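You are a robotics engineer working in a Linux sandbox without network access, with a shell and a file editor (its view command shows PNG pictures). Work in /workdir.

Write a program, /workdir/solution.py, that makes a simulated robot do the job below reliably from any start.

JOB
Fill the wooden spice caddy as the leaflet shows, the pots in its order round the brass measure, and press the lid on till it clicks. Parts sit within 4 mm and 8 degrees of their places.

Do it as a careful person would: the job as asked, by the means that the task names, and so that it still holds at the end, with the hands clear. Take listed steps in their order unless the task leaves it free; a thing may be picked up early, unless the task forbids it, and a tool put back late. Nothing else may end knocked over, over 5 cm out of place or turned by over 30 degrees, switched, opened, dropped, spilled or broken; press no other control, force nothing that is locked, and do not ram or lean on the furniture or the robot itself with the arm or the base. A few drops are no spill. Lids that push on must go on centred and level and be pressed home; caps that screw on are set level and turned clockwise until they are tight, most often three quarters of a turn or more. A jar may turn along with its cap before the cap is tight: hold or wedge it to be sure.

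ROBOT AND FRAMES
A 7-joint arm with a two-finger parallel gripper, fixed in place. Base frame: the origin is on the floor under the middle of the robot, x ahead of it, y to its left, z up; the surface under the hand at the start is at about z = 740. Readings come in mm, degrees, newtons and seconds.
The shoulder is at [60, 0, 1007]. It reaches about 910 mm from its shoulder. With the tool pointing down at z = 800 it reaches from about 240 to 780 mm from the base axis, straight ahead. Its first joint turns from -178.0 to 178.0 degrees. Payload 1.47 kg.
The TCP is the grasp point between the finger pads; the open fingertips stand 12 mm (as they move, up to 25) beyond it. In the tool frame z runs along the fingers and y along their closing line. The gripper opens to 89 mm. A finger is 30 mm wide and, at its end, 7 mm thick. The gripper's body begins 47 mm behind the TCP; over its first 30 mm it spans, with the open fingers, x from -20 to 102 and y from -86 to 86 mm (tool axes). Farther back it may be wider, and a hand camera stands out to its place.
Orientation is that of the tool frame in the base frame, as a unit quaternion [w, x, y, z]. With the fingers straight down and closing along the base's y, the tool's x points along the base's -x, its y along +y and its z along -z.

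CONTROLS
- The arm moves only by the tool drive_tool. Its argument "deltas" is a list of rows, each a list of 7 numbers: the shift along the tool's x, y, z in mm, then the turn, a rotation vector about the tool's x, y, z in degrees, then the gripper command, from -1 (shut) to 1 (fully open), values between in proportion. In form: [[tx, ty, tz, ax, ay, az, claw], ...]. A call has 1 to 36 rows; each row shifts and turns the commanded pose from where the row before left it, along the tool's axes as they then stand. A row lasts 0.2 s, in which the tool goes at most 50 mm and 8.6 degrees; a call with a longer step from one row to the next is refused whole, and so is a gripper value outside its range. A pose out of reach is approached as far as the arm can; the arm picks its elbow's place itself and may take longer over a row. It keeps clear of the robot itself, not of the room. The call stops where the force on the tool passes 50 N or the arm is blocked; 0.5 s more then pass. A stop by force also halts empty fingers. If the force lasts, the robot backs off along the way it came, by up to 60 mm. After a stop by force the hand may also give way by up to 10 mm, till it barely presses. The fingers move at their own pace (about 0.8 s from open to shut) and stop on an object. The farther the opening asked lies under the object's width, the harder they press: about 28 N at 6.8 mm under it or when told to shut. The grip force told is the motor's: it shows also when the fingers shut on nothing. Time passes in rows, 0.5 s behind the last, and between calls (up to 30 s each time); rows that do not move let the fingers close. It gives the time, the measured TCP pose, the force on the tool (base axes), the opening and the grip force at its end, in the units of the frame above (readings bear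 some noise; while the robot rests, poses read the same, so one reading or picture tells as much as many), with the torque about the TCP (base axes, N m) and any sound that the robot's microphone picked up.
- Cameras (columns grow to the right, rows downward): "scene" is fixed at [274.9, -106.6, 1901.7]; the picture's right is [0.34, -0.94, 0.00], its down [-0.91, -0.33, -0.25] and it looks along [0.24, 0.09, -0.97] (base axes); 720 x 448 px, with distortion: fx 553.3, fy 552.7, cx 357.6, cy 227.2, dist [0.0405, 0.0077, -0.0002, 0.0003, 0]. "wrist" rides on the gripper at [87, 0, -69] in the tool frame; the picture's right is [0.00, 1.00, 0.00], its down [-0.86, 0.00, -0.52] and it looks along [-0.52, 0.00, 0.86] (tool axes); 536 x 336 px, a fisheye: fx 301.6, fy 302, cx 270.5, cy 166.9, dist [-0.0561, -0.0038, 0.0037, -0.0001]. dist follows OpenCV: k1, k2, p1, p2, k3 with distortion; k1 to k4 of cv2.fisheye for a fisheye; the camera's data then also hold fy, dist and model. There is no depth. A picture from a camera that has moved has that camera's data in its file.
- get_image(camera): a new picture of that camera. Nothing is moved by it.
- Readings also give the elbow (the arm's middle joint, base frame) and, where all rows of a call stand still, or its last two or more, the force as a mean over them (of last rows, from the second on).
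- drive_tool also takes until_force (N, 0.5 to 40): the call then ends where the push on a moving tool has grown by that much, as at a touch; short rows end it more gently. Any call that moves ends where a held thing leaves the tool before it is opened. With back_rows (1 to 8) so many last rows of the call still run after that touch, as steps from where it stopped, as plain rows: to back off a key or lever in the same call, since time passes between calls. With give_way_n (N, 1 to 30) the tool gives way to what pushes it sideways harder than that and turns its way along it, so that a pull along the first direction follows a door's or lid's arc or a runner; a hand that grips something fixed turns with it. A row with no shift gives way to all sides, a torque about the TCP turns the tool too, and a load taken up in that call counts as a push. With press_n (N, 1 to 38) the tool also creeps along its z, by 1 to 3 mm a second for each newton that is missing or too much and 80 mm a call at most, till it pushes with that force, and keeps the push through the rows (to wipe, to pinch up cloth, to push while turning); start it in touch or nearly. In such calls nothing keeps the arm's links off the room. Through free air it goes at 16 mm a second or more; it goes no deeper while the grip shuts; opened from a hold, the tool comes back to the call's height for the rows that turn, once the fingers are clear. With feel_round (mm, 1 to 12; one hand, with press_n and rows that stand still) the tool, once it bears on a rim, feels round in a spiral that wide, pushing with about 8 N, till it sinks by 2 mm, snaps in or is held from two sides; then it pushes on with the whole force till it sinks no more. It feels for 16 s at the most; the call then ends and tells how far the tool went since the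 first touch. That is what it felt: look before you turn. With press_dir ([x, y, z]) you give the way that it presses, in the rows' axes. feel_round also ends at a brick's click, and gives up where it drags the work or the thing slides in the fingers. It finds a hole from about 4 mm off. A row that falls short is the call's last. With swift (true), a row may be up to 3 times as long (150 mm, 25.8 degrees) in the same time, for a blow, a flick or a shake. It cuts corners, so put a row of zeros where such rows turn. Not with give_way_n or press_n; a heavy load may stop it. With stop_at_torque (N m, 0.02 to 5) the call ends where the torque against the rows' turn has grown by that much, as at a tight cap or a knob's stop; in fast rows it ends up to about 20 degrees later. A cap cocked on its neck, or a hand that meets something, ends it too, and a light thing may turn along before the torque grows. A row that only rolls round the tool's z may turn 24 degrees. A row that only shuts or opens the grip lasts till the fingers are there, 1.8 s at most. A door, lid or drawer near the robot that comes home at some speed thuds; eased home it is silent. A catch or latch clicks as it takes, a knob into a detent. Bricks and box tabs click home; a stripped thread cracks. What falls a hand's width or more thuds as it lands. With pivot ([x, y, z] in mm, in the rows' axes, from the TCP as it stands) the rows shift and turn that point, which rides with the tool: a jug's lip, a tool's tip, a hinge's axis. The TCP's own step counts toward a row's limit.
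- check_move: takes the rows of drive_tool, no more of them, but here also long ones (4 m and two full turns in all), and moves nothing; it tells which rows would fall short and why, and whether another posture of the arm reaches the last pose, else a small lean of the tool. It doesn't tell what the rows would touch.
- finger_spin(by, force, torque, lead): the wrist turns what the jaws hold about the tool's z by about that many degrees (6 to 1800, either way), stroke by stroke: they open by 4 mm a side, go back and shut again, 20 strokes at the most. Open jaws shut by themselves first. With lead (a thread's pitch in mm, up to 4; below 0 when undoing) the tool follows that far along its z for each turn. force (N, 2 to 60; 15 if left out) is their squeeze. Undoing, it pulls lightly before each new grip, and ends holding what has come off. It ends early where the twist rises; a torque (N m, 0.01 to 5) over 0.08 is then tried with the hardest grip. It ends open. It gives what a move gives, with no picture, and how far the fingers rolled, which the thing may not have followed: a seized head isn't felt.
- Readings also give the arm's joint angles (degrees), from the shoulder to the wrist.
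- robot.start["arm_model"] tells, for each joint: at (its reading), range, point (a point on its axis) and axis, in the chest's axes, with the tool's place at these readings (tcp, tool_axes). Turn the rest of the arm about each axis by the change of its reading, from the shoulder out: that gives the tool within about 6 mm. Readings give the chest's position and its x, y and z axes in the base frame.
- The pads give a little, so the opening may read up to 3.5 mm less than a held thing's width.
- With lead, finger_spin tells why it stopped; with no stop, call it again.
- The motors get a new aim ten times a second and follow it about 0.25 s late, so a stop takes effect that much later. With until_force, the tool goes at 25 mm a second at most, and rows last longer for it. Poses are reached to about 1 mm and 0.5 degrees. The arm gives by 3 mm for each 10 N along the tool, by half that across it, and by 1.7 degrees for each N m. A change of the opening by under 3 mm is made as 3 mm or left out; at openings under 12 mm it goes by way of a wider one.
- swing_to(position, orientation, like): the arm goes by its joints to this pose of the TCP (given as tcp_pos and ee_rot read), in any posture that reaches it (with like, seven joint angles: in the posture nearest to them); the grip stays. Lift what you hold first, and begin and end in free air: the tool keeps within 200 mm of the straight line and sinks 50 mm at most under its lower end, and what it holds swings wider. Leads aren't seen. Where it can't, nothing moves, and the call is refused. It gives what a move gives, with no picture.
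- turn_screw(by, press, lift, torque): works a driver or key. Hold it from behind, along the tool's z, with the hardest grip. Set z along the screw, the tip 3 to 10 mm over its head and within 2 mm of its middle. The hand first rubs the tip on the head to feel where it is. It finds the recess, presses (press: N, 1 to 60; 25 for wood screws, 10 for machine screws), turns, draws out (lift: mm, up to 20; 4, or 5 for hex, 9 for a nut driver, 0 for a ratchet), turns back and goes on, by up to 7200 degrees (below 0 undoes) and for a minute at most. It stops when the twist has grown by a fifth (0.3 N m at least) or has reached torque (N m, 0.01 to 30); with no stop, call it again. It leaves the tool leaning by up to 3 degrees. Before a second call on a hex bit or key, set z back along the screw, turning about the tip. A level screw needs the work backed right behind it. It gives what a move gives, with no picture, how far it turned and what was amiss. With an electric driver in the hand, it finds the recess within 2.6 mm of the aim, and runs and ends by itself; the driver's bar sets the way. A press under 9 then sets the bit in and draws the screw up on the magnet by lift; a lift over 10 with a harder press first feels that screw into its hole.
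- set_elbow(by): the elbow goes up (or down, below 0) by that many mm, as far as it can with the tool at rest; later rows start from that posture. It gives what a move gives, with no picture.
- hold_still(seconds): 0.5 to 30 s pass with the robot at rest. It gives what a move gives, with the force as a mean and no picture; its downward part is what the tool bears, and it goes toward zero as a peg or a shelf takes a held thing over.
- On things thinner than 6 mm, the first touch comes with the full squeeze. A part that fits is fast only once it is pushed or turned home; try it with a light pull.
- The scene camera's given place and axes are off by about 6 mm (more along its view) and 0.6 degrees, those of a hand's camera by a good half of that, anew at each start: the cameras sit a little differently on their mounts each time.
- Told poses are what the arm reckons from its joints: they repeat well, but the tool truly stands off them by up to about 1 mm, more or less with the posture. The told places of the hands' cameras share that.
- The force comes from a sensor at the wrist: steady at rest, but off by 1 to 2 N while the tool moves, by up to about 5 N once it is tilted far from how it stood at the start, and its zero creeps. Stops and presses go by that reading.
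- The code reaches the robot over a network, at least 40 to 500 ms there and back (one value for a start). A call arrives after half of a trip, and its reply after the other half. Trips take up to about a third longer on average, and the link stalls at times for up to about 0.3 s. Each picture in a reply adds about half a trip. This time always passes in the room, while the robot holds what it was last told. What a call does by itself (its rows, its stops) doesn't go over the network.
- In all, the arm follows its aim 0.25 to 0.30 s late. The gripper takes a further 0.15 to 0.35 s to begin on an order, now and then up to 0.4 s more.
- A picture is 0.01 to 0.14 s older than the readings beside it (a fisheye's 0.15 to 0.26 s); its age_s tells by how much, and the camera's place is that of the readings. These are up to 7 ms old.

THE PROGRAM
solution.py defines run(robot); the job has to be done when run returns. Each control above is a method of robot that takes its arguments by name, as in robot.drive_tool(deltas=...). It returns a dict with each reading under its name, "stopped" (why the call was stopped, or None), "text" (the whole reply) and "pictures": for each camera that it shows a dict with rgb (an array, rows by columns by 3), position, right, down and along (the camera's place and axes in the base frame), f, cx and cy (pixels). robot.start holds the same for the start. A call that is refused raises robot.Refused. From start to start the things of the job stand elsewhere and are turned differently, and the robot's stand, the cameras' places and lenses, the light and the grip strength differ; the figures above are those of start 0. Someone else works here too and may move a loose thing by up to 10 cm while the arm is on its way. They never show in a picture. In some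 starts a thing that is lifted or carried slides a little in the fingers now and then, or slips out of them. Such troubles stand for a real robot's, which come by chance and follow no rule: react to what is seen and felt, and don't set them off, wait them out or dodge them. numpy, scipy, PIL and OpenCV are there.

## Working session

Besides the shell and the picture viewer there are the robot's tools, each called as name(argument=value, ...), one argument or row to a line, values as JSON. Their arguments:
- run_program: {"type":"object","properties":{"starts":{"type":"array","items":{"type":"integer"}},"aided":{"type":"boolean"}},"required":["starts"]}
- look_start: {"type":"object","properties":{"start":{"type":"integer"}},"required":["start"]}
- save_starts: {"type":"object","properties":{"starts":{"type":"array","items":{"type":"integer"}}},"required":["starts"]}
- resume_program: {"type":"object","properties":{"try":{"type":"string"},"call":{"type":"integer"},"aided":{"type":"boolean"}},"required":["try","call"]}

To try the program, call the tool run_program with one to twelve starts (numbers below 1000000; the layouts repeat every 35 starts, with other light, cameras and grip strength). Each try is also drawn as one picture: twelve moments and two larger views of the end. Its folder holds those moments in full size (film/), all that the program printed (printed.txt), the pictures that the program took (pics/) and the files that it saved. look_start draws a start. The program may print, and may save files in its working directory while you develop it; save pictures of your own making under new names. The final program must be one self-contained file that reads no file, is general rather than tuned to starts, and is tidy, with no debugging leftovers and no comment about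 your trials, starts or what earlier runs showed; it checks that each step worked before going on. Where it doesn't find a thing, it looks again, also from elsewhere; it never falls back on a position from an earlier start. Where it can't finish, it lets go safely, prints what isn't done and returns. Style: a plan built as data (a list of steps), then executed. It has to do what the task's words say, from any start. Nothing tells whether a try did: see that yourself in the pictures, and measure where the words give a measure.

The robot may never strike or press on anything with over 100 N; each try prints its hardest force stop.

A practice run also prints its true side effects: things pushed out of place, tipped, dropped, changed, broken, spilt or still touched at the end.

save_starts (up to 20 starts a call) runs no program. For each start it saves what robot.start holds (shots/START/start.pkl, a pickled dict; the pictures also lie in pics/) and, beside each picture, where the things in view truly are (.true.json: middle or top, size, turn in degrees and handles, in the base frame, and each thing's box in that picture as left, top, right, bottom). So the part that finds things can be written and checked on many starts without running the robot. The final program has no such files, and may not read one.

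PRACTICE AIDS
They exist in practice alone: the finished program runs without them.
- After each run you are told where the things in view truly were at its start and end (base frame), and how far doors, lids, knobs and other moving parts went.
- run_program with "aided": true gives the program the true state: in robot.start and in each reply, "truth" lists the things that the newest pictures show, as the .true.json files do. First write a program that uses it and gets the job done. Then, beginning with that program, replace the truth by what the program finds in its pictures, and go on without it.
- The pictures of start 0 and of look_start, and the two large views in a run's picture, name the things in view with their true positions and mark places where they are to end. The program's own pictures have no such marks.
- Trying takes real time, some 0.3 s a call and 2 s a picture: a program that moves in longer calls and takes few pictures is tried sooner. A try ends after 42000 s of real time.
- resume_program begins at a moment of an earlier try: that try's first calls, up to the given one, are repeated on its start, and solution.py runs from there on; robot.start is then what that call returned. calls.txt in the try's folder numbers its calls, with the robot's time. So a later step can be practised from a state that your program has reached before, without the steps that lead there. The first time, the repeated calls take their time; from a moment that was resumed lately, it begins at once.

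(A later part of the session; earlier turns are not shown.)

run_program(
  starts=[22,2,8,15,16,1],
  aided=true,
)

```text
start 22: the program ran to its end; ended at 164 s after 102 calls; force stops 0; side effects: none; picture: runs/014_start22/film.png
truly, at the start (base frame, mm): round wooden spice caddy middle [693.0, -97.0, 757.0], turned -90.0 degrees; yellow turmeric pot middle [780.0, 180.0, 761.0], turned 24.0 degrees; red chilli pot middle [544.0, 88.0, 761.0], turned 79.0 degrees; white salt pot middle [589.0, 194.0, 761.0], turned -75.0 degrees; green fennel pot middle [908.0, 132.0, 761.0], turned 180.0 degrees; black mustard pot middle [678.0, 111.0, 761.0], turned 36.0 degrees; beige coriander pot middle [394.0, -9.0, 761.0], turned -62.0 degrees; brown cumin pot middle [683.0, 259.0, 761.0], turned 150.0 degrees; brass measure middle [515.0, 10.0, 760.0], turned 3.0 degrees; wooden window lid middle [624.0, -422.0, 777.0], turned -147.0 degrees
truly, at the end (base frame, mm): round wooden spice caddy middle [693.0, -97.0, 757.0], turned -90.0 degrees; yellow turmeric pot middle [780.0, 180.0, 761.0], turned 24.0 degrees; red chilli pot middle [544.0, 88.0, 761.0], turned 79.0 degrees; white salt pot middle [589.0, 194.0, 761.0], turned -75.0 degrees; green fennel pot middle [908.0, 132.0, 761.0], turned 180.0 degrees; black mustard pot middle [678.0, 111.0, 761.0], turned 36.0 degrees; beige coriander pot middle [394.0, -9.0, 761.0], turned -62.0 degrees; brown cumin pot middle [683.0, 259.0, 761.0], turned 150.0 degrees; brass measure middle [515.0, 10.0, 760.0], turned 3.0 degrees; wooden window lid middle [624.0, -422.0, 777.0], turned -147.0 degrees
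stand the brass measure in the middle: the measure is not where it was seen
stand the brass measure in the middle: the measure was not found
stand the brass measure in the middle: the measure was not found
stand the brass measure in the middle: the measure was not found
stand the brass measure in the middle: the measure was not found
stand the brass measure in the middle: the measure was not found
Not done: stand the brass measure in the middle; seat the beige pot; seat the black pot; seat the green pot; seat the white pot; seat the brown pot; seat the red pot; seat the yellow pot; set the lid on; press the lid till it clicks; take the hand away

start 2: the program ran to its end; ended at 303 s after 167 calls; force stops 0; side effects: none; picture: runs/014_start2/film.png
truly, at the start (base frame, mm): round wooden spice caddy middle [652.0, -1.0, 757.0], turned -93.0 degrees; yellow turmeric pot middle [542.0, 323.0, 761.0], turned -110.0 degrees; red chilli pot middle [479.0, 83.0, 761.0], turned 166.0 degrees; white salt pot middle [727.0, 203.0, 761.0], turned 106.0 degrees; green fennel pot middle [809.0, 248.0, 761.0], turned -162.0 degrees; black mustard pot middle [572.0, 166.0, 761.0], turned 111.0 degrees; beige coriander pot middle [415.0, -1.0, 761.0], turned 98.0 degrees; brown cumin pot middle [645.0, 203.0, 761.0], turned -179.0 degrees; brass measure middle [443.0, -111.0, 760.0], turned 29.0 degrees; wooden window lid middle [594.0, -330.0, 777.0], turned -102.0 degrees
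truly, at the end (base frame, mm): round wooden spice caddy middle [652.0, -1.0, 757.0], turned -93.0 degrees; yellow turmeric pot middle [579.0, 1.0, 781.0], turned -69.0 degrees; red chilli pot middle [603.0, -55.0, 781.0], turned 149.0 degrees; white salt pot middle [664.0, -73.0, 781.0], turned 87.0 degrees; green fennel pot middle [714.0, -36.0, 781.0], turned -133.0 degrees; black mustard pot middle [717.0, 27.0, 781.0], turned 90.0 degrees; beige coriander pot middle [670.0, 67.0, 781.0], turned 104.0 degrees; brown cumin pot middle [609.0, 56.0, 781.0], turned 168.0 degrees; brass measure middle [651.0, -2.0, 780.0], turned 44.0 degrees; wooden window lid middle [652.0, -1.0, 804.0], turned -71.0 degrees; spice caddy leaflet middle [884.0, -50.0, 873.0], turned -90.0 degrees

start 8: the program ran to its end; ended at 377 s after 178 calls; force stops 0; side effects: none; picture: runs/014_start8/film.png
truly, at the start (base frame, mm): round wooden spice caddy middle [639.0, 8.0, 757.0], turned -100.0 degrees; yellow turmeric pot middle [619.0, 204.0, 761.0], turned -126.0 degrees; red chilli pot middle [469.0, 327.0, 761.0], turned 150.0 degrees; white salt pot middle [742.0, 339.0, 761.0], turned -12.0 degrees; green fennel pot middle [709.0, 216.0, 761.0], turned -21.0 degrees; black mustard pot middle [476.0, 189.0, 761.0], turned 87.0 degrees; beige coriander pot middle [412.0, -48.0, 761.0], turned -159.0 degrees; brown cumin pot middle [391.0, 43.0, 761.0], turned 113.0 degrees; brass measure middle [370.0, 119.0, 760.0], turned 64.0 degrees; wooden window lid middle [568.0, -334.0, 777.0], turned -3.0 degrees
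truly, at the end (base frame, mm): round wooden spice caddy middle [639.0, 8.0, 757.0], turned -100.0 degrees; yellow turmeric pot middle [569.0, 20.0, 781.0], turned -79.0 degrees; red chilli pot middle [585.0, -40.0, 781.0], turned 104.0 degrees; white salt pot middle [642.0, -63.0, 781.0], turned -45.0 degrees; green fennel pot middle [697.0, -34.0, 781.0], turned 2.0 degrees; black mustard pot middle [708.0, 27.0, 781.0], turned 55.0 degrees; beige coriander pot middle [668.0, 73.0, 781.0], turned -144.0 degrees; brown cumin pot middle [605.0, 71.0, 781.0], turned 113.0 degrees; brass measure middle [640.0, 8.0, 780.0], turned 43.0 degrees; wooden window lid middle [639.0, 8.0, 804.0], turned 29.0 degrees; spice caddy leaflet middle [884.0, 0.0, 873.0], turned -90.0 degrees
set the lid on: a move was stopped in row 7: the held thing left the tool

start 15: the program ran to its end; ended at 329 s after 202 calls; force stops 0; side effects: none; picture: runs/014_start15/film.png
truly, at the start (base frame, mm): round wooden spice caddy middle [637.0, -376.0, 757.0], turned -8.0 degrees; yellow turmeric pot middle [433.0, -149.0, 761.0], turned 35.0 degrees; red chilli pot middle [589.0, -47.0, 761.0], turned -80.0 degrees; white salt pot middle [727.0, -148.0, 761.0], turned -81.0 degrees; green fennel pot middle [819.0, -118.0, 761.0], turned 98.0 degrees; black mustard pot middle [410.0, -365.0, 761.0], turned 179.0 degrees; beige coriander pot middle [713.0, -49.0, 761.0], turned 29.0 degrees; brown cumin pot middle [439.0, -260.0, 761.0], turned -113.0 degrees; brass measure middle [329.0, -461.0, 760.0], turned -151.0 degrees; wooden window lid middle [611.0, -689.0, 777.0], turned 14.0 degrees; blue guide ring middle [545.0, 80.0, 745.0], turned -134.0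 degrees; white studded wheel middle [635.0, 80.0, 747.0], turned 141.0 degrees; white studded wheel middle [555.0, 170.0, 747.0], turned 107.0 degrees; red guide ring middle [730.0, 70.0, 745.0], turned 90.0 degrees; black spacer middle [640.0, 170.0, 745.0], turned 158.0 degrees; beech handle middle [715.0, 165.0, 776.0], turned 90.0 degrees
truly, at the end (base frame, mm): round wooden spice caddy middle [637.0, -376.0, 757.0], turned -8.0 degrees; yellow turmeric pot middle [433.0, -149.0, 761.0], turned 35.0 degrees; red chilli pot middle [589.0, -47.0, 761.0], turned -80.0 degrees; white salt pot middle [631.0, -449.0, 789.0], turned -119.0 degrees; green fennel pot middle [687.0, -428.0, 781.0], turned 32.0 degrees; black mustard pot middle [708.0, -370.0, 781.0], turned -179.0 degrees; beige coriander pot middle [676.0, -316.0, 781.0], turned -1.0 degrees; brown cumin pot middle [439.0, -260.0, 761.0], turned -113.0 degrees; brass measure middle [637.0, -376.0, 780.0], turned -124.0 degrees; wooden window lid middle [611.0, -689.0, 777.0], turned 14.0 degrees
seat the beige pot: a move was stopped in row 7: the held thing left the tool
seat the black pot: the fingers missed the black
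seat the black pot: the black stands differently than planned for
seat the white pot: a move was stopped in row 7: the held thing left the tool
seat the white pot: the white has slipped
seat the white pot: the white is not where it was seen
seat the white pot: the white is not in its place
seat the white pot: the white was not found
seat the white pot: the white was not found
Not done: seat the white pot; seat the brown pot; seat the red pot; seat the yellow pot; set the lid on; press the lid till it clicks; take the hand away

start 16: the program ran to its end; ended at 359 s after 184 calls; force stops 0; side effects: none; picture: runs/014_start16/film.png
truly, at the start (base frame, mm): round wooden spice caddy middle [374.0, -2.0, 757.0], turned 93.0 degrees; yellow turmeric pot middle [866.0, 184.0, 761.0], turned 60.0 degrees; red chilli pot middle [704.0, 35.0, 761.0], turned -92.0 degrees; white salt pot middle [772.0, 225.0, 761.0], turned -91.0 degrees; green fennel pot middle [588.0, 233.0, 761.0], turned -170.0 degrees; black mustard pot middle [502.0, 183.0, 761.0], turned -108.0 degrees; beige coriander pot middle [630.0, 41.0, 761.0], turned 42.0 degrees; brown cumin pot middle [645.0, -77.0, 761.0], turned -62.0 degrees; brass measure middle [529.0, -51.0, 760.0], turned 177.0 degrees; wooden window lid middle [527.0, -311.0, 777.0], turned -54.0 degrees; blue guide ring middle [545.0, 430.0, 745.0], turned -134.0 degrees; white studded wheel middle [635.0, 430.0, 747.0], turned 141.0 degrees; white studded wheel middle [555.0, 520.0, 747.0], turned 107.0 degrees; red guide ring middle [730.0, 420.0, 745.0], turned 90.0 degrees; black spacer middle [640.0, 520.0, 745.0], turned 158.0 degrees; beech handle middle [715.0, 515.0, 776.0], turned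 90.0 degrees
truly, at the end (base frame, mm): round wooden spice caddy middle [374.0, -2.0, 757.0], turned 93.0 degrees; yellow turmeric pot middle [309.0, 25.0, 781.0], turned 144.0 degrees; red chilli pot middle [311.0, -37.0, 781.0], turned -149.0 degrees; white salt pot middle [362.0, -74.0, 781.0], turned -123.0 degrees; green fennel pot middle [421.0, -56.0, 781.0], turned -168.0 degrees; black mustard pot middle [447.0, 2.0, 781.0], turned -151.0 degrees; beige coriander pot middle [416.0, 56.0, 781.0], turned 47.0 degrees; brown cumin pot middle [355.0, 66.0, 781.0], turned -41.0 degrees; brass measure middle [374.0, -3.0, 780.0], turned -178.0 degrees; wooden window lid middle [374.0, -2.0, 804.0], turned -21.0 degrees

start 1: the program ran to its end; ended at 327 s after 177 calls; force stops 0; side effects: none; picture: runs/014_start1/film.png
truly, at the start (base frame, mm): round wooden spice caddy middle [597.0, 110.0, 757.0], turned -90.0 degrees; yellow turmeric pot middle [523.0, 335.0, 761.0], turned -177.0 degrees; red chilli pot middle [587.0, 312.0, 761.0], turned 0.0 degrees; white salt pot middle [869.0, 322.0, 761.0], turned -156.0 degrees; green fennel pot middle [786.0, 337.0, 761.0], turned 47.0 degrees; black mustard pot middle [404.0, 91.0, 761.0], turned -107.0 degrees; beige coriander pot middle [374.0, 181.0, 761.0], turned 158.0 degrees; brown cumin pot middle [674.0, 307.0, 761.0], turned 111.0 degrees; brass measure middle [418.0, -137.0, 760.0], turned -12.0 degrees; wooden window lid middle [651.0, -136.0, 777.0], turned 89.0 degrees
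truly, at the end (base frame, mm): round wooden spice caddy middle [597.0, 110.0, 757.0], turned -90.0 degrees; yellow turmeric pot middle [525.0, 111.0, 781.0], turned -139.0 degrees; red chilli pot middle [551.0, 55.0, 781.0], turned -20.0 degrees; white salt pot middle [612.0, 40.0, 781.0], turned -144.0 degrees; green fennel pot middle [661.0, 79.0, 781.0], turned 70.0 degrees; black mustard pot middle [662.0, 142.0, 781.0], turned -118.0 degrees; beige coriander pot middle [614.0, 180.0, 781.0], turned 146.0 degrees; brown cumin pot middle [553.0, 167.0, 781.0], turned 103.0 degrees; brass measure middle [596.0, 109.0, 780.0], turned 20.0 degrees; wooden window lid middle [597.0, 110.0, 804.0], turned 113.0 degrees; spice caddy leaflet middle [884.0, 50.0, 873.0], turned -90.0 degrees
```

```bash
cd /workdir; python3 dev/rep.py 014
```

```text
== 014_start1 #172
   #78 shift white [552. 438. 781.88] (60.00 4.00 -8.15 41.68)
   eased 0 of 9 snap ['#164']
== 014_start2 #162
   #18 calib ([651.4 -2.45 773.68] 177.18) [ 0.34 1.49 0.29 0.02 -0.14 0.64] 0.82
   #142 after yellow [ 0.05 -1.29 0.01] 0.42
   eased 1 of 9 snap ['#161']
== 014_start8 #173
   #57 held black [0.06 0.03 3.54] -0.19 0.80
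   #119 held red [ 0.36 -0.31 1.84] 1.14 0.86
   #140 after yellow [ 0.77 -0.63 0.05] 0.54
   #147 STOP stopped in row 7: the held thing left the tool; the commanded pose is now the measured one
   #147 SETBACK set the lid on a move was stopped in row 7: the held thing left the tool
   #153 found lid [ 564.3 -334.8 813.46]
   #162 held lid [ 0.39 -0.14 5.99] -0.25 0.93
   eased 1 of 9 snap ['#165']
== 014_start15 #202
   #42 STOP stopped in row 7: the held thing left the tool; the commanded pose is now the measured one
   #42 HEARD thud
   #42 SETBACK seat the beige pot a move was stopped in row 7: the held thing left the tool
   #48 found beige [742.3 -22.7 781.55]
   #69 gripped black 0.00 [ 412.04 -366.64 781.49] 0.10
   #70 SETBACK seat the black pot the fingers missed the black
   #76 SETBACK seat the black pot the black stands differently than planned for
   #117 STOP stopped in row 7: the held thing left the tool; the commanded pose is now the measured one
   #117 SETBACK seat the white pot a move was stopped in row 7: the held thing left the tool
   #123 found white [ 665.8 -138.1 781.5]
   #125 spot white True [ 665.8 -138.1 781.5] [ 662.27 -139.93 781.48] 0.41
   #129 gripped white 45.50 [ 660.47 -137.72 781.5 ] 0.41
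   #132 held white [-0.91 0.65 3.19] -8.75 0.44
   #135 eased [-0.06 -0.48 6.69]
   #136 eased [-0.16 -0.48 6.69]
   #140 held white [-6.75 0.29 3.09] 2.71 0.39
   #140 SETBACK seat the white pot the white has slipped
   #147 spot white True [ 488. -498. 781.36] [ 489.83 -501.97 781.35] 0.36
   #147 SETBACK seat the white pot the white is not where it was seen
   #151 found white [ 490. -508. 781.36]
   #153 spot white True [ 490. -508. 781.36] [ 487.68 -504.57 781.35] 0.41
   #157 gripped white 45.50 [ 485.15 -503.78 781.31] 0.40
   #160 held white [-1.84 0.19 6.8 ] -13.25 0.55
   #163 eased [ 0.01 -0.75 3.25]
   #164 eased [-0.19 -0.85 2.95]
   #168 held white [-7.27 -0.14 2.97] 4.79 0.46
   #174 after white [-0.17 1.16 -0.02] 0.34
   #174 SETBACK seat the white pot the white is not in its place
   #188 SETBACK seat the white pot the white was not found
   #202 SETBACK seat the white pot the white was not found
   eased 4 of 7 snap []
== 014_start16 #179
   #95 after white [ 0.56 -1.61 0.03] 0.54
   #125 shift yellow [704. 144. 781.84] (60.00 9.00 -32.14 12.60)
   #157 after yellow [ 0.55 -0.78 0.01] 0.54
   eased 2 of 9 snap ['#171']
== 014_start22 #102
   #22 found measure [771.64 148.77 779.84]
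   #24 spot measure False [771.64 148.77 779.84] [776.02 145.2 779.84] 0.23
   #24 SETBACK stand the brass measure in the middle the measure is not where it was seen
   #38 SETBACK stand the brass measure in the middle the measure was not found
   #54 SETBACK stand the brass measure in the middle the measure was not found
   #70 SETBACK stand the brass measure in the middle the measure was not found
   #86 SETBACK stand the brass measure in the middle the measure was not found
   #102 SETBACK stand the brass measure in the middle the measure was not found
   eased 0 of 0 snap []
```

```bash
cd /workdir; ls; wc -l src/*.py; cat src/a_head.py
```

```text
dev
pics
runs
shots
solution.py
src
src_v1
start0
viz
  122 src/a_head.py
  423 src/b_see.py
  185 src/c_arm.py
  116 src/d_plan.py
  356 src/e_job.py
 1202 total
"""Fill the wooden spice caddy as its leaflet shows and press the lid on.

Lengths are in mm, angles in degrees, forces in newtons, places in the base frame.
Everything is found with the wrist camera, whose mounting is calibrated on the caddy.
"""
from dataclasses import dataclass, replace
from functools import cached_property, lru_cache
from itertools import product

import cv2
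import numpy as np
from scipy.optimize import least_squares, linear_sum_assignment
from scipy.spatial.transform import Rotation

# ---------------------------------------------------------------- the job

# The leaflet's view from above, anticlockwise from the front.
RING = ["yellow", "red", "white", "green", "black", "beige", "brown"]
FILLING = ["measure", *RING]

# ---------------------------------------------------------------- the things

TABLE = 740.0
MOVED_AT_MOST = 130.0
CADDY_RADIUS, CADDY_HEIGHT, HOLE_DEPTH = 109.0, 34.0, 14.0
RING_RADIUS, POT_HOLE, MEASURE_HOLE = 71.7, 24.1, 17.1
LID_RADIUS, LID_WALL = 108.5, 45.0
LEAFLET_WIDTH, LEAFLET_DEPTH, LEAFLET_HEIGHT, LEAFLET_LEAN = 420.0, 193.0, 265.0, 27.0


@dataclass(frozen=True)
class Edge:
    """A circle that shows on a part; a rounded edge seems to lie `bulge` outside its core."""
    radius: float
    depth: float
    bulge: float = 0.0
    on_wall: bool = False


@dataclass(frozen=True)
class Shape:
    """A round part, how far it sinks onto the caddy, and the edges by which it is located."""
    grip_radius: float
    radius: float
    height: float
    overlap: float
    edges: tuple


POT = Shape(23.0, 23.0, 42.0, HOLE_DEPTH, (Edge(19.6, -0.1), Edge(22.15, 0.9, 0.62),
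                                           Edge(23.0, 6.1, on_wall=True), Edge(23.0, 25.5, on_wall=True)))
MEASURE = Shape(16.0, 16.0, 40.0, HOLE_DEPTH, (Edge(14.4, -0.3), Edge(15.6, 0.5), Edge(15.7, 37.8, on_wall=True)))
LID = Shape(15.0, LID_RADIUS, 74.0, 7.0, (Edge(105.85, 30.65, 2.6), Edge(96.2, 29.75)))
SHAPES = {"measure": MEASURE, "lid": LID, **{name: POT for name in RING}}

# Colours are (lightness, red - green, green - blue) in logarithms, less those of the table.
SPICES = {
    "yellow": (-0.17, 0.12, 0.89),
    "red": (-0.49, 0.66, -0.04),
    "white": (0.44, -0.13, -0.21),
    "green": (-0.31, -0.32, 0.36),
    "black": (-0.79, -0.05, -0.23),
    "beige": (0.07, -0.02, 0.08),
    "brown": (-0.52, 0.13, 0.03),
}

# ---------------------------------------------------------------- the robot

SHOULDER = np.array([60.0, 0.0, 1007.0])
ARM_LENGTH, WRIST_OFFSET, HAND_LENGTH = 648.7, 76.0, 246.8
FULL_OPENING = 89.0
CAMERA_PLACE = np.array([87.0, 0.0, -69.0])
CAMERA_LEAN = 31.1
UP = np.array([0.0, 0.0, 1.0])


def turn(axis, degrees):
    return Rotation.from_euler(axis, degrees, degrees=True).as_matrix()


def spin(vector):
    return Rotation.from_rotvec(np.radians(vector)).as_matrix()


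def heading(degrees):
    angle = np.radians(degrees)
    return np.stack([np.cos(angle), np.sin(angle), np.zeros_like(angle)], -1)


def bearing(place):
    """The direction in which a place lies from the shoulder."""
    return np.degrees(np.arctan2(place[1] - SHOULDER[1], place[0] - SHOULDER[0]))


def at_height(place, z):
    return np.array([place[0], place[1], z], float)


def apart(a, b):
    return float(np.hypot(a[0] - b[0], a[1] - b[1]))


def fingertip(opening):
    """How far beyond the TCP the fingers end; their linkage swings forward as they shut."""
    return np.sqrt(55.0 ** 2 - (opening / 2 - 9.0) ** 2) - 30.0


def hand_boxes(opening):
    """The hand as boxes (x, y and z spans) in the tool frame; the first eight are the fingers."""
    pad, tip = opening / 2, fingertip(opening)
    finger = [((-15, 15), (pad, pad + 7), (tip - 12, tip)),
              ((-15, 15), (pad, pad + 14), (tip - 38, tip - 12)),
              ((-15, 15), (pad - 2, pad + 22), (-47, tip - 36)),
              ((-8, 8), (pad, 52 + 0.38 * opening), (-95, -42))]
    mirrored = [(x, (-y[1], -y[0]), z) for x, y, z in finger]
    return finger + mirrored + [((-22, 22), (-52, 52), (-90, -47)),
                                ((-37, 37), (-52, 52), (-150, -90)),
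                                ((-56, -25), (-18, 18), (-135, -85)),
                                ((78, 112), (-18, 18), (-105, -58)),
                                ((-50, 50), (-50, 50), (-290, -150))]
```

```bash
cd /workdir; cat src/b_see.py
```

```text
# ---------------------------------------------------------------- pictures

class Camera:
    """What is known of the wrist camera: the table's colour in it and its mounting error."""

    def __init__(self):
        self.table = None
        self.mount = np.zeros(6)


class View:
    """One wrist picture, in colours relative to the table, with the fingers masked out."""

    def __init__(self, picture, camera, opening):
        self.lens, self.camera = picture, camera
        left, _, right = np.linalg.svd(np.array([picture[k] for k in ("right", "down", "along")]).T)
        self.axes, self.place = left @ right, np.array(picture["position"], float)
        self.tool_axes = self.axes @ (turn("y", -CAMERA_LEAN) @ turn("z", 90)).T
        self.tcp = self.place - self.tool_axes @ CAMERA_PLACE
        self.free = np.zeros(picture["rgb"].shape[:2], np.uint8)
        self.free[3:-3, 3:-3] = 1
        margin = 1.0 if camera.mount.any() else 5.0
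        for box in hand_boxes(opening)[:8]:
            corners = np.array(list(product(*[(low - margin, high + margin) for low, high in box])))
            self.hide(self.tcp + corners @ self.tool_axes.T)
        self.colour = self.relative_colours(picture["rgb"])

    def relative_colours(self, rgb):
        red, green, blue = cv2.split(np.log(rgb.astype(np.float32) + 8))
        colour = np.dstack([(red + green + blue) / 3, red - green, green - blue])
        if self.camera.table is None:
            self.camera.table = np.median(colour[self.free > 0][:, 1:], axis=0)
        colour[..., 1:] -= self.camera.table
        table = np.exp(-((colour[..., 1:] / 0.05) ** 2).sum(-1)) * self.free + 1e-3
        level = cv2.GaussianBlur(table * colour[..., 0], (0, 0), 30) / cv2.GaussianBlur(table, (0, 0), 30)
        colour[..., 0] -= level
        return colour

    @cached_property
    def edge_field(self):
        """Each pixel's edge direction as (cos, sin) of its doubled angle, longest on sharp edges."""
        dy, dx = np.gradient(cv2.GaussianBlur(self.colour * np.float32([1, 2, 2]), (0, 0), 0.8), axis=(0, 1))
        xx, yy, xy = (dx * dx).sum(-1), (dy * dy).sum(-1), (dx * dy).sum(-1)
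        scale = self.free / (0.5 * (xx + yy) + cv2.GaussianBlur(xx + yy, (0, 0), 2.0) + 0.03 ** 2)
        return np.dstack([(xx - yy) * scale, 2 * xy * scale]).astype(np.float32)

    def paint(self, mask, points, value):
        cv2.fillConvexPoly(mask, cv2.convexHull(self.pixels(points).round().astype(np.int32)), value)

    def hide(self, points):
        self.paint(self.free, points, 0)
        self.__dict__.pop("edge_field", None)

    def pixels(self, points, mount=None):
        mount = self.camera.mount if mount is None else mount
        local = ((points - self.place) @ self.axes - mount[:3]) @ spin(mount[3:])
        across = np.hypot(local[..., 0], local[..., 1]) + 1e-9
        angle = np.minimum(np.arctan2(across, local[..., 2]), 1.4)
        scale = angle * np.polyval([*self.lens["dist"][::-1], 1.0], angle ** 2) / across
        focus, middle = (self.lens["f"], self.lens["fy"]), (self.lens["cx"], self.lens["cy"])
        return local[..., :2] * scale[..., None] * focus + middle

    def sample(self, pixels):
        """The colours at a two-dimensional array of pixels, and which of them can be seen."""
        pixels = pixels.astype(np.float32)
        return (cv2.remap(self.colour, pixels, None, cv2.INTER_CUBIC, borderMode=cv2.BORDER_REPLICATE),
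                cv2.remap(self.free, pixels, None, cv2.INTER_NEAREST) > 0)

    def colours(self, points):
        return self.sample(self.pixels(points))


class Grid:
    """A level patch of the room on which pictures are laid out flat."""

    def __init__(self, middle, half_x, half_y, step):
        self.step = step
        self.points = np.stack(np.meshgrid(middle[0] + np.arange(-half_x, half_x + step, step),
                                           middle[1] + np.arange(-half_y, half_y + step, step),
                                           [0.0], indexing="ij"), -1)[:, :, 0]

    def cell(self, place):
        return tuple(np.round((place[:2] - self.points[0, 0, :2]) / self.step).astype(int))

    def beyond(self, place, radius):
        return np.linalg.norm(self.points[..., :2] - place[:2], axis=-1) > radius

    def flat(self, view, z):
        return view.colours(self.points + z * UP)

    def band(self, inner, outer):
        """A ring-shaped kernel that sums to one, and the direction of each of its cells."""
        cells = int(outer / self.step) + 1
        x, y = np.mgrid[-cells:cells + 1, -cells:cells + 1] * self.step
        radius = np.hypot(x, y)
        kernel = np.clip(np.minimum(radius - inner, outer - radius) / self.step + 0.5, 0, 1)
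        return kernel / kernel.sum(), np.arctan2(y, x)

    def mean(self, values, inner, outer):
        return convolve(values, self.band(inner, outer)[0])

    def roundness(self, views, z, inner, outer):
        """From 0 to 1: how well edges run round each cell between two radii, in all views."""
        kernel, angle = self.band(inner, outer)
        total, weight = 0.0, 0.25
        for view in views:
            colour, seen = self.flat(view, z)
            colour = cv2.GaussianBlur(colour * np.float32([1, 2, 2]), (0, 0), 0.8)
            dx, dy = np.gradient(colour, self.step, axis=(0, 1))
            xx, yy, xy = (dx * dx).sum(-1), (dy * dy).sum(-1), (dx * dy).sum(-1)
            scale = seen / (xx + yy + 0.03 ** 2)
            total = (total + convolve((xx - yy) * scale, kernel * np.cos(2 * angle))
                     + convolve(2 * xy * scale, kernel * np.sin(2 * angle)))
            weight = weight + convolve(seen, kernel)
        return total / weight

    def share(self, views, z, test):
        """From 0 to 1: in how many of the views that see a cell its colour passes a test."""
        flats = [self.flat(view, z) for view in views]
        return sum(test(colour) * seen for colour, seen in flats) / (sum(seen for _, seen in flats) + 0.01)

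    def peaks(self, score, least, spacing, most):
        score, found = score.copy(), []
        while len(found) < most and score.max() > least:
            place = self.points[np.unravel_index(score.argmax(), score.shape)]
            found.append((place, float(score.max())))
            score[~self.beyond(place, spacing)] = -np.inf
        return found


def convolve(values, kernel):
    return cv2.filter2D(values.astype(np.float32), -1, kernel.astype(np.float32),
                        borderType=cv2.BORDER_CONSTANT)


def is_table(colour):
    return (abs(colour[..., 1]) < 0.06) & (abs(colour[..., 2]) < 0.11) & (abs(colour[..., 0]) < 0.4)


def is_walnut(colour):
    redness = colour[..., 1] - 0.6 * colour[..., 2]
    return (redness > 0.09) & (redness < 0.5) & (colour[..., 0] < 0.1)


def is_brass(colour):
    return (colour[..., 2] > 0.3) & (colour[..., 1] > -0.08) & (colour[..., 1] < 0.7 * colour[..., 2])


def is_paper(colour):
    return (colour[..., 2] < -0.1) & (colour[..., 1] < -0.04) & (colour[..., 0] > -0.25)


# ---------------------------------------------------------------- fitting circles to edges

def circle(middle, radius, axes=np.eye(3), count=72):
    """Points on a circle and their outward directions, stacked."""
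    outward = heading(np.arange(count) * 360.0 / count) @ axes.T
    return np.stack([middle + radius * outward, outward], 1)


def cylinder(top, radius, bottom):
    """Points round both ends of an upright cylinder."""
    return np.concatenate([circle(middle, radius)[:, 0] for middle in (top, at_height(top, bottom))])


def outline_of(view, shape, top, axes=np.eye(3)):
    """The edges of a part as one view sees them; those on its wall show on the near side only."""
    lines = []
    for edge in shape.edges:
        line = circle(top - edge.depth * axes[:, 2], edge.radius, axes, 144 if edge.radius > 50 else 72)
        points, outward = line[:, 0], line[:, 1]
        across = np.cross(np.cross(axes[:, 2], outward), view.place - points)
        across /= np.linalg.norm(across, axis=1, keepdims=True)
        line = np.stack([points + edge.bulge * across, across], 1)
        if edge.on_wall:
            toward = view.place - view.tcp
            nearest = round(np.arctan2(toward[1], toward[0]) / (2 * np.pi) * len(line))
            line = np.roll(line, 11 - nearest, axis=0)[:23]
        lines.append(line)
    return np.concatenate(lines)


def pixel_normals(view, outline, mount=None):
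    """The pixels of an outline, and the unit vectors across it."""
    here = view.pixels(outline[:, 0], mount)
    along = view.pixels(outline[:, 0] + 0.1 * np.cross(UP, outline[:, 1]), mount) - here
    return here, along[:, ::-1] * [1, -1] / np.linalg.norm(along, axis=1, keepdims=True)


def edge_scores(view, outline, shifts):
    """For each shift of an outline, how well it runs along edges in a view."""
    _, normal = pixel_normals(view, outline)
    pixels = view.pixels(outline[:, 0] + shifts[:, None]).astype(np.float32)
    field = cv2.remap(view.edge_field, pixels, None, cv2.INTER_LINEAR)
    across, down = normal.T
    return (field[..., 0] * (across ** 2 - down ** 2) + field[..., 1] * 2 * across * down).mean(1)


def find_edges(view, outline, reach, mount):
    """The strongest colour step across each point of an outline: pixel, normal, trust."""
    points, outward = outline[:, 0], outline[:, 1]
    here, normal = pixel_normals(view, outline, mount)
    scale = abs(((view.pixels(points + outward, mount) - here) * normal).sum(1))
    span = np.maximum(reach * scale, 1.2)
    steps = np.arange(-span.max() - 2.5, span.max() + 2.5, 0.25)
    colour, seen = view.sample(here[:, None] + steps[:, None] * normal[:, None])
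    slope = np.gradient(cv2.GaussianBlur(colour, (15, 1), 2.8), 0.25, axis=1)
    strength = np.linalg.norm(slope * [1, 2, 2], axis=-1)
    inside = abs(steps) <= span[:, None]
    peak = (strength >= np.roll(strength, 1, 1)) & (strength >= np.roll(strength, -1, 1)) & inside
    best = (strength * peak).argmax(1)
    visible = (seen | ~inside).all(1)
    found = visible & ((strength * peak).max(1) > 0.03)
    return here + steps[best][:, None] * normal, normal, found, visible


def fit_edges(views, model, guess, spread, reaches):
    """Adjust numbers till model(numbers, index) = (outline, mount) lies on each view's edges.

    Returns the numbers and the share of the visible outline that lies on an edge.
    """
    numbers = np.array(guess, float)
    for reach in reaches:
        edges = []
        for index, view in enumerate(views):
            outline, mount = model(numbers, index)
            edges.append(find_edges(view, outline, reach, mount))

        def misses(trial):
            gaps = []
            for index, (view, (pixel, normal, found, _)) in enumerate(zip(views, edges)):
                outline, mount = model(trial, index)
                gaps.append(((pixel - view.pixels(outline[:, 0], mount)) * normal).sum(1)[found])
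            return np.concatenate(gaps)

        def cost(trial):
            gaps = misses(trial) / max(0.4, 0.3 * reach)
            return np.r_[0.7 * np.sign(gaps) * np.sqrt(np.log1p(gaps ** 2)), (trial - guess) / spread]

        numbers = least_squares(cost, numbers, x_scale="jac", max_nfev=12).x
    visible = sum(edge[3].sum() for edge in edges)
    return numbers, (abs(misses(numbers)) < 0.8).sum() / (visible + 10.0)


# ---------------------------------------------------------------- finding the things

@dataclass(frozen=True)
class Caddy:
    """The middle of the caddy's top face and the direction of its first hole."""
    top: np.ndarray
    angle: float

    def hole(self, name):
        if name not in RING:
            return self.top
        return self.top + RING_RADIUS * heading(self.angle + RING.index(name) * 360.0 / len(RING))

    def seat(self, name):
        """The top of a part when it is home."""
        return self.hole(name) + (SHAPES[name].height - SHAPES[name].overlap) * UP

    def outline(self, holes=FILLING):
        return np.reshape([circle(self.hole(name), POT_HOLE if name in RING else MEASURE_HOLE, count=48)
                           for name in holes], (-1, 2, 3))


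def find_caddy(views, grid, angle=180.0, seated=()):
    """The caddy, roughly, with its first hole near a direction; None if it isn't seen."""
    z = TABLE + CADDY_HEIGHT
    wood = grid.share(views, z, is_walnut)
    disc = np.clip(grid.mean(wood, 0, 105) - 0.5 * grid.mean(wood, 125, 140), 0, 0.3) / 0.3
    empty = grid.roundness(views, z, POT_HOLE - 2.5, POT_HOLE + 2.5)
    full = grid.roundness(views, z + POT.height - HOLE_DEPTH, 18.5, 24.0) if seated else None
    best = (0.2, None)
    for trial in angle + np.arange(-24.0, 25.0, 2.0):
        shifts = np.round([Caddy(np.zeros(3), trial).hole(name)[:2] / grid.step for name in RING]).astype(int)
        score = disc * np.mean([np.roll(full if name in seated else empty, -shift, (0, 1))
                                for name, shift in zip(RING, shifts)], axis=0)
        for place, value in grid.peaks(score, best[0], 1, 1):
            best = (value, Caddy(place + z * UP, trial))
    return best[1]


def calibrate(views, caddy):
    """Fit the caddy and the camera's mounting error together to views from several sides."""
    def model(numbers, index):
        wobble = numbers[10 + 6 * index:16 + 6 * index]
        return Caddy(numbers[:3], numbers[3]).outline(), numbers[4:10] + wobble

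    guess = np.r_[caddy.top, caddy.angle, np.zeros(6 + 6 * len(views))]
    spread = np.r_[20, 20, 0.7, 10, [3] * 3, [0.3] * 3, ([0.3] * 3 + [0.06] * 3) * len(views)]
    numbers, support = fit_edges(views, model, guess, spread, (9, 5, 2.5, 1.5))
    return Caddy(numbers[:3], numbers[3]), numbers[4:10], support


def find_leaflets(views, grid):
    """For each leaflet on the table, the middle of its foot and the way it leans back."""
    paper = grid.share(views, TABLE, is_paper)
    table = grid.share(views, TABLE, is_table)
    cells = int((LEAFLET_WIDTH / 2 + 40) / grid.step)
    x, y = np.mgrid[-cells:cells + 1, -cells:cells + 1] * grid.step
    angles, scores = np.arange(-20.0, 21.0, 2.0), []
    for angle in angles:
        back, side = np.tensordot(turn("z", -angle)[:2, :2], [x, y], 1)
        within = abs(side) < LEAFLET_WIDTH / 2
        foot, before = within & (back > 0) & (back < 10), within & (back < 0) & (back > -10)
        beside = ~within & (abs(side) < LEAFLET_WIDTH / 2 + 30) & (back > 0) & (back < 10)
        step = foot / foot.sum() - before / before.sum()
        scores.append(convolve(paper, step - 0.5 * beside / beside.sum()) - 0.2 * convolve(table, step))
    best = angles[np.argmax(scores, axis=0)]
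    return [(place + TABLE * UP, float(best[grid.cell(place)]))
            for place, _ in grid.peaks(np.max(scores, axis=0), 0.5, LEAFLET_WIDTH, 3)]


def spice_misfit(view, top, axes=np.eye(3)):
    """How unlike each spice the window of a pot looks (0 to 9), or None where it is hidden."""
    disc = np.array([circle(top, radius, axes, 24)[:, 0] for radius in (4, 8, 11, 14, 16)])
    colour, seen = view.colours(disc)
    if seen.mean() < 0.6:
        return None
    gaps = colour[..., None, :] - list(SPICES.values())
    gaps[..., 0] /= np.where(gaps[..., 0] < 0, 2.2, 1.0)
    misfit = np.minimum(((gaps / [0.2, 0.07, 0.12]) ** 2).sum(-1), 9)
    bead, _ = view.colours(circle(top, 21.0, axes)[None, :, 0])
    if np.median(bead[0, :, 0]) > 0.2:
        glare = colour[..., 0] > 0.25
        misfit[glare] = [1.5 if name == "white" else 3.0 for name in SPICES]
    return dict(zip(SPICES, misfit[seen].mean(0)))


def find_pots(views, grid, clear, expected):
    """The tops of the pots seen in the clear part of a grid; `expected` maps names to places or None."""
    z = TABLE + POT.height
    score = grid.roundness(views, z, 18.5, 24.0) - np.maximum(grid.roundness(views, z, 3.0, 9.0), 0)
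    tops, costs = [], []
    for place, value in grid.peaks(score * clear, 0.25, 40, 25):
        misfits = [misfit for misfit in (spice_misfit(view, place + z * UP) for view in views) if misfit]
        if misfits:
            tops.append(place + z * UP)
            costs.append([np.median([misfit[name] for misfit in misfits]) + 10 * max(0.0, 0.55 - value)
                          + surprise(place, known) for name, known in expected.items()])
    if not tops or not expected:
        return {}
    costs = np.minimum(costs, 4.0)
    return {list(expected)[j]: tops[i] for i, j in zip(*linear_sum_assignment(costs)) if costs[i, j] < 4.0}


def surprise(place, known):
    """What it costs to take a thing at a place for the one last seen at another."""
    if known is None:
        return 0.0
    return -1.5 if apart(place, known) < 10 else 0.0 if apart(place, known) < MOVED_AT_MOST else np.inf


def find_measure(views, grid, clear):
    z = TABLE + MEASURE.height
    brass = grid.share(views, z, is_brass)
    dark = grid.share(views, z, lambda colour: colour[..., 0] < -0.4)
    blob = grid.mean(np.maximum(brass, 0.6 * dark), 0, 14) - grid.mean(brass, 18, 21)
    score = blob * np.minimum(grid.mean(brass, 0, 19), 0.3) / 0.3 * grid.roundness(views, z, 13.5, 17.0)
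    return next((place + z * UP for place, _ in grid.peaks(score * clear, 0.08, 1, 1)), None)


def find_lid(views, grid, clear):
    z = TABLE + LID_WALL
    wood = grid.share(views, z, is_walnut)
    score = (grid.mean(wood, 98, 107) - 0.5 * grid.mean(wood, 35, 65)) * grid.roundness(views, z, 95, 110)
    return next((place + (TABLE + LID.height) * UP for place, _ in grid.peaks(score * clear, 0.12, 1, 1)), None)


def lattice(directions, spans, steps):
    """Shifts that fill a box whose sides run along some directions."""
    ticks = [step * np.arange(-round(span / step), round(span / step) + 1) for span, step in zip(spans, steps)]
    return np.array(list(product(*ticks))) @ np.array(directions)


def fit_standing(view, shape, top, span=4.0):
    """Refine the place of an upright part; also tells how well its edges fit."""
    shifts = lattice(np.eye(3)[:2], (span, span), (0.4, 0.4))
    top = top + shifts[edge_scores(view, outline_of(view, shape, top), shifts).argmax()]
    return fit_edges([view], lambda numbers, _: (outline_of(view, shape, numbers), None),
                     top, np.array([2, 2, 0.1]), (0.8, 0.5))


def fit_held(view, shape, top, lean, span=8.0):
    """Find a held part near a place and a lean about the fingers' closing line."""
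    closing = view.tool_axes[:, 1]
    sight = (top - view.place) / np.linalg.norm(top - view.place)
    shifts = lattice([sight, np.cross(sight, closing), closing], (span, span, 0.6), (1.5, 0.5, 0.6))

    def model(numbers, _):
        return outline_of(view, shape, numbers[:3], spin(numbers[3] * closing)), None

    options = []
    for angle in lean + np.arange(-1.5 * span, 1.5 * span + 1, 1.5 if shape is LID else 3.0):
        scores = edge_scores(view, model(np.r_[top, angle], 0)[0], shifts)
        options.append((scores.max(), *(top + shifts[scores.argmax()]), angle))
    numbers, support = fit_edges([view], model, np.array(max(options)[1:]), np.array([2, 2, 2, 3]), (0.8, 0.5, 0.5))
    return numbers[:3], numbers[3], support


def fit_caddy(view, caddy, seated):
    """Refine the caddy's place on its empty holes and on the rims of the parts in the others."""
    empty = [name for name in FILLING if name not in seated]
    rims = {name: replace(SHAPES[name], edges=SHAPES[name].edges[:2]) for name in FILLING if name in seated}
    covered = np.zeros_like(view.free)
    for name in rims:
        view.paint(covered, cylinder(caddy.seat(name), SHAPES[name].radius + 1, caddy.top[2]), 1)
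    column, row = view.pixels(caddy.outline(empty)[:, 0]).round().astype(int).T
    shown = covered[row.clip(0, len(covered) - 1), column.clip(0, covered.shape[1] - 1)] == 0

    def model(numbers, _):
        trial = Caddy(numbers[:3], numbers[3])
        parts = [outline_of(view, shape, trial.seat(name) + [*play, 0.0])
                 for (name, shape), play in zip(rims.items(), numbers[4:].reshape(-1, 2))]
        return np.concatenate([trial.outline(empty)[shown], *parts]), None

    guess = np.r_[caddy.top, caddy.angle, np.zeros(2 * len(rims))]
    shifts = lattice(np.eye(3)[:2], (6, 6), (0.5, 0.5))
    guess[:3] += shifts[edge_scores(view, model(guess, 0)[0], shifts).argmax()]
    spread = np.r_[2, 2, 0.1, 0.5, [0.4] * 2 * len(rims)]
    numbers, support = fit_edges([view], model, guess, spread, (1.5, 0.9))
    return Caddy(numbers[:3], numbers[3]), support
```

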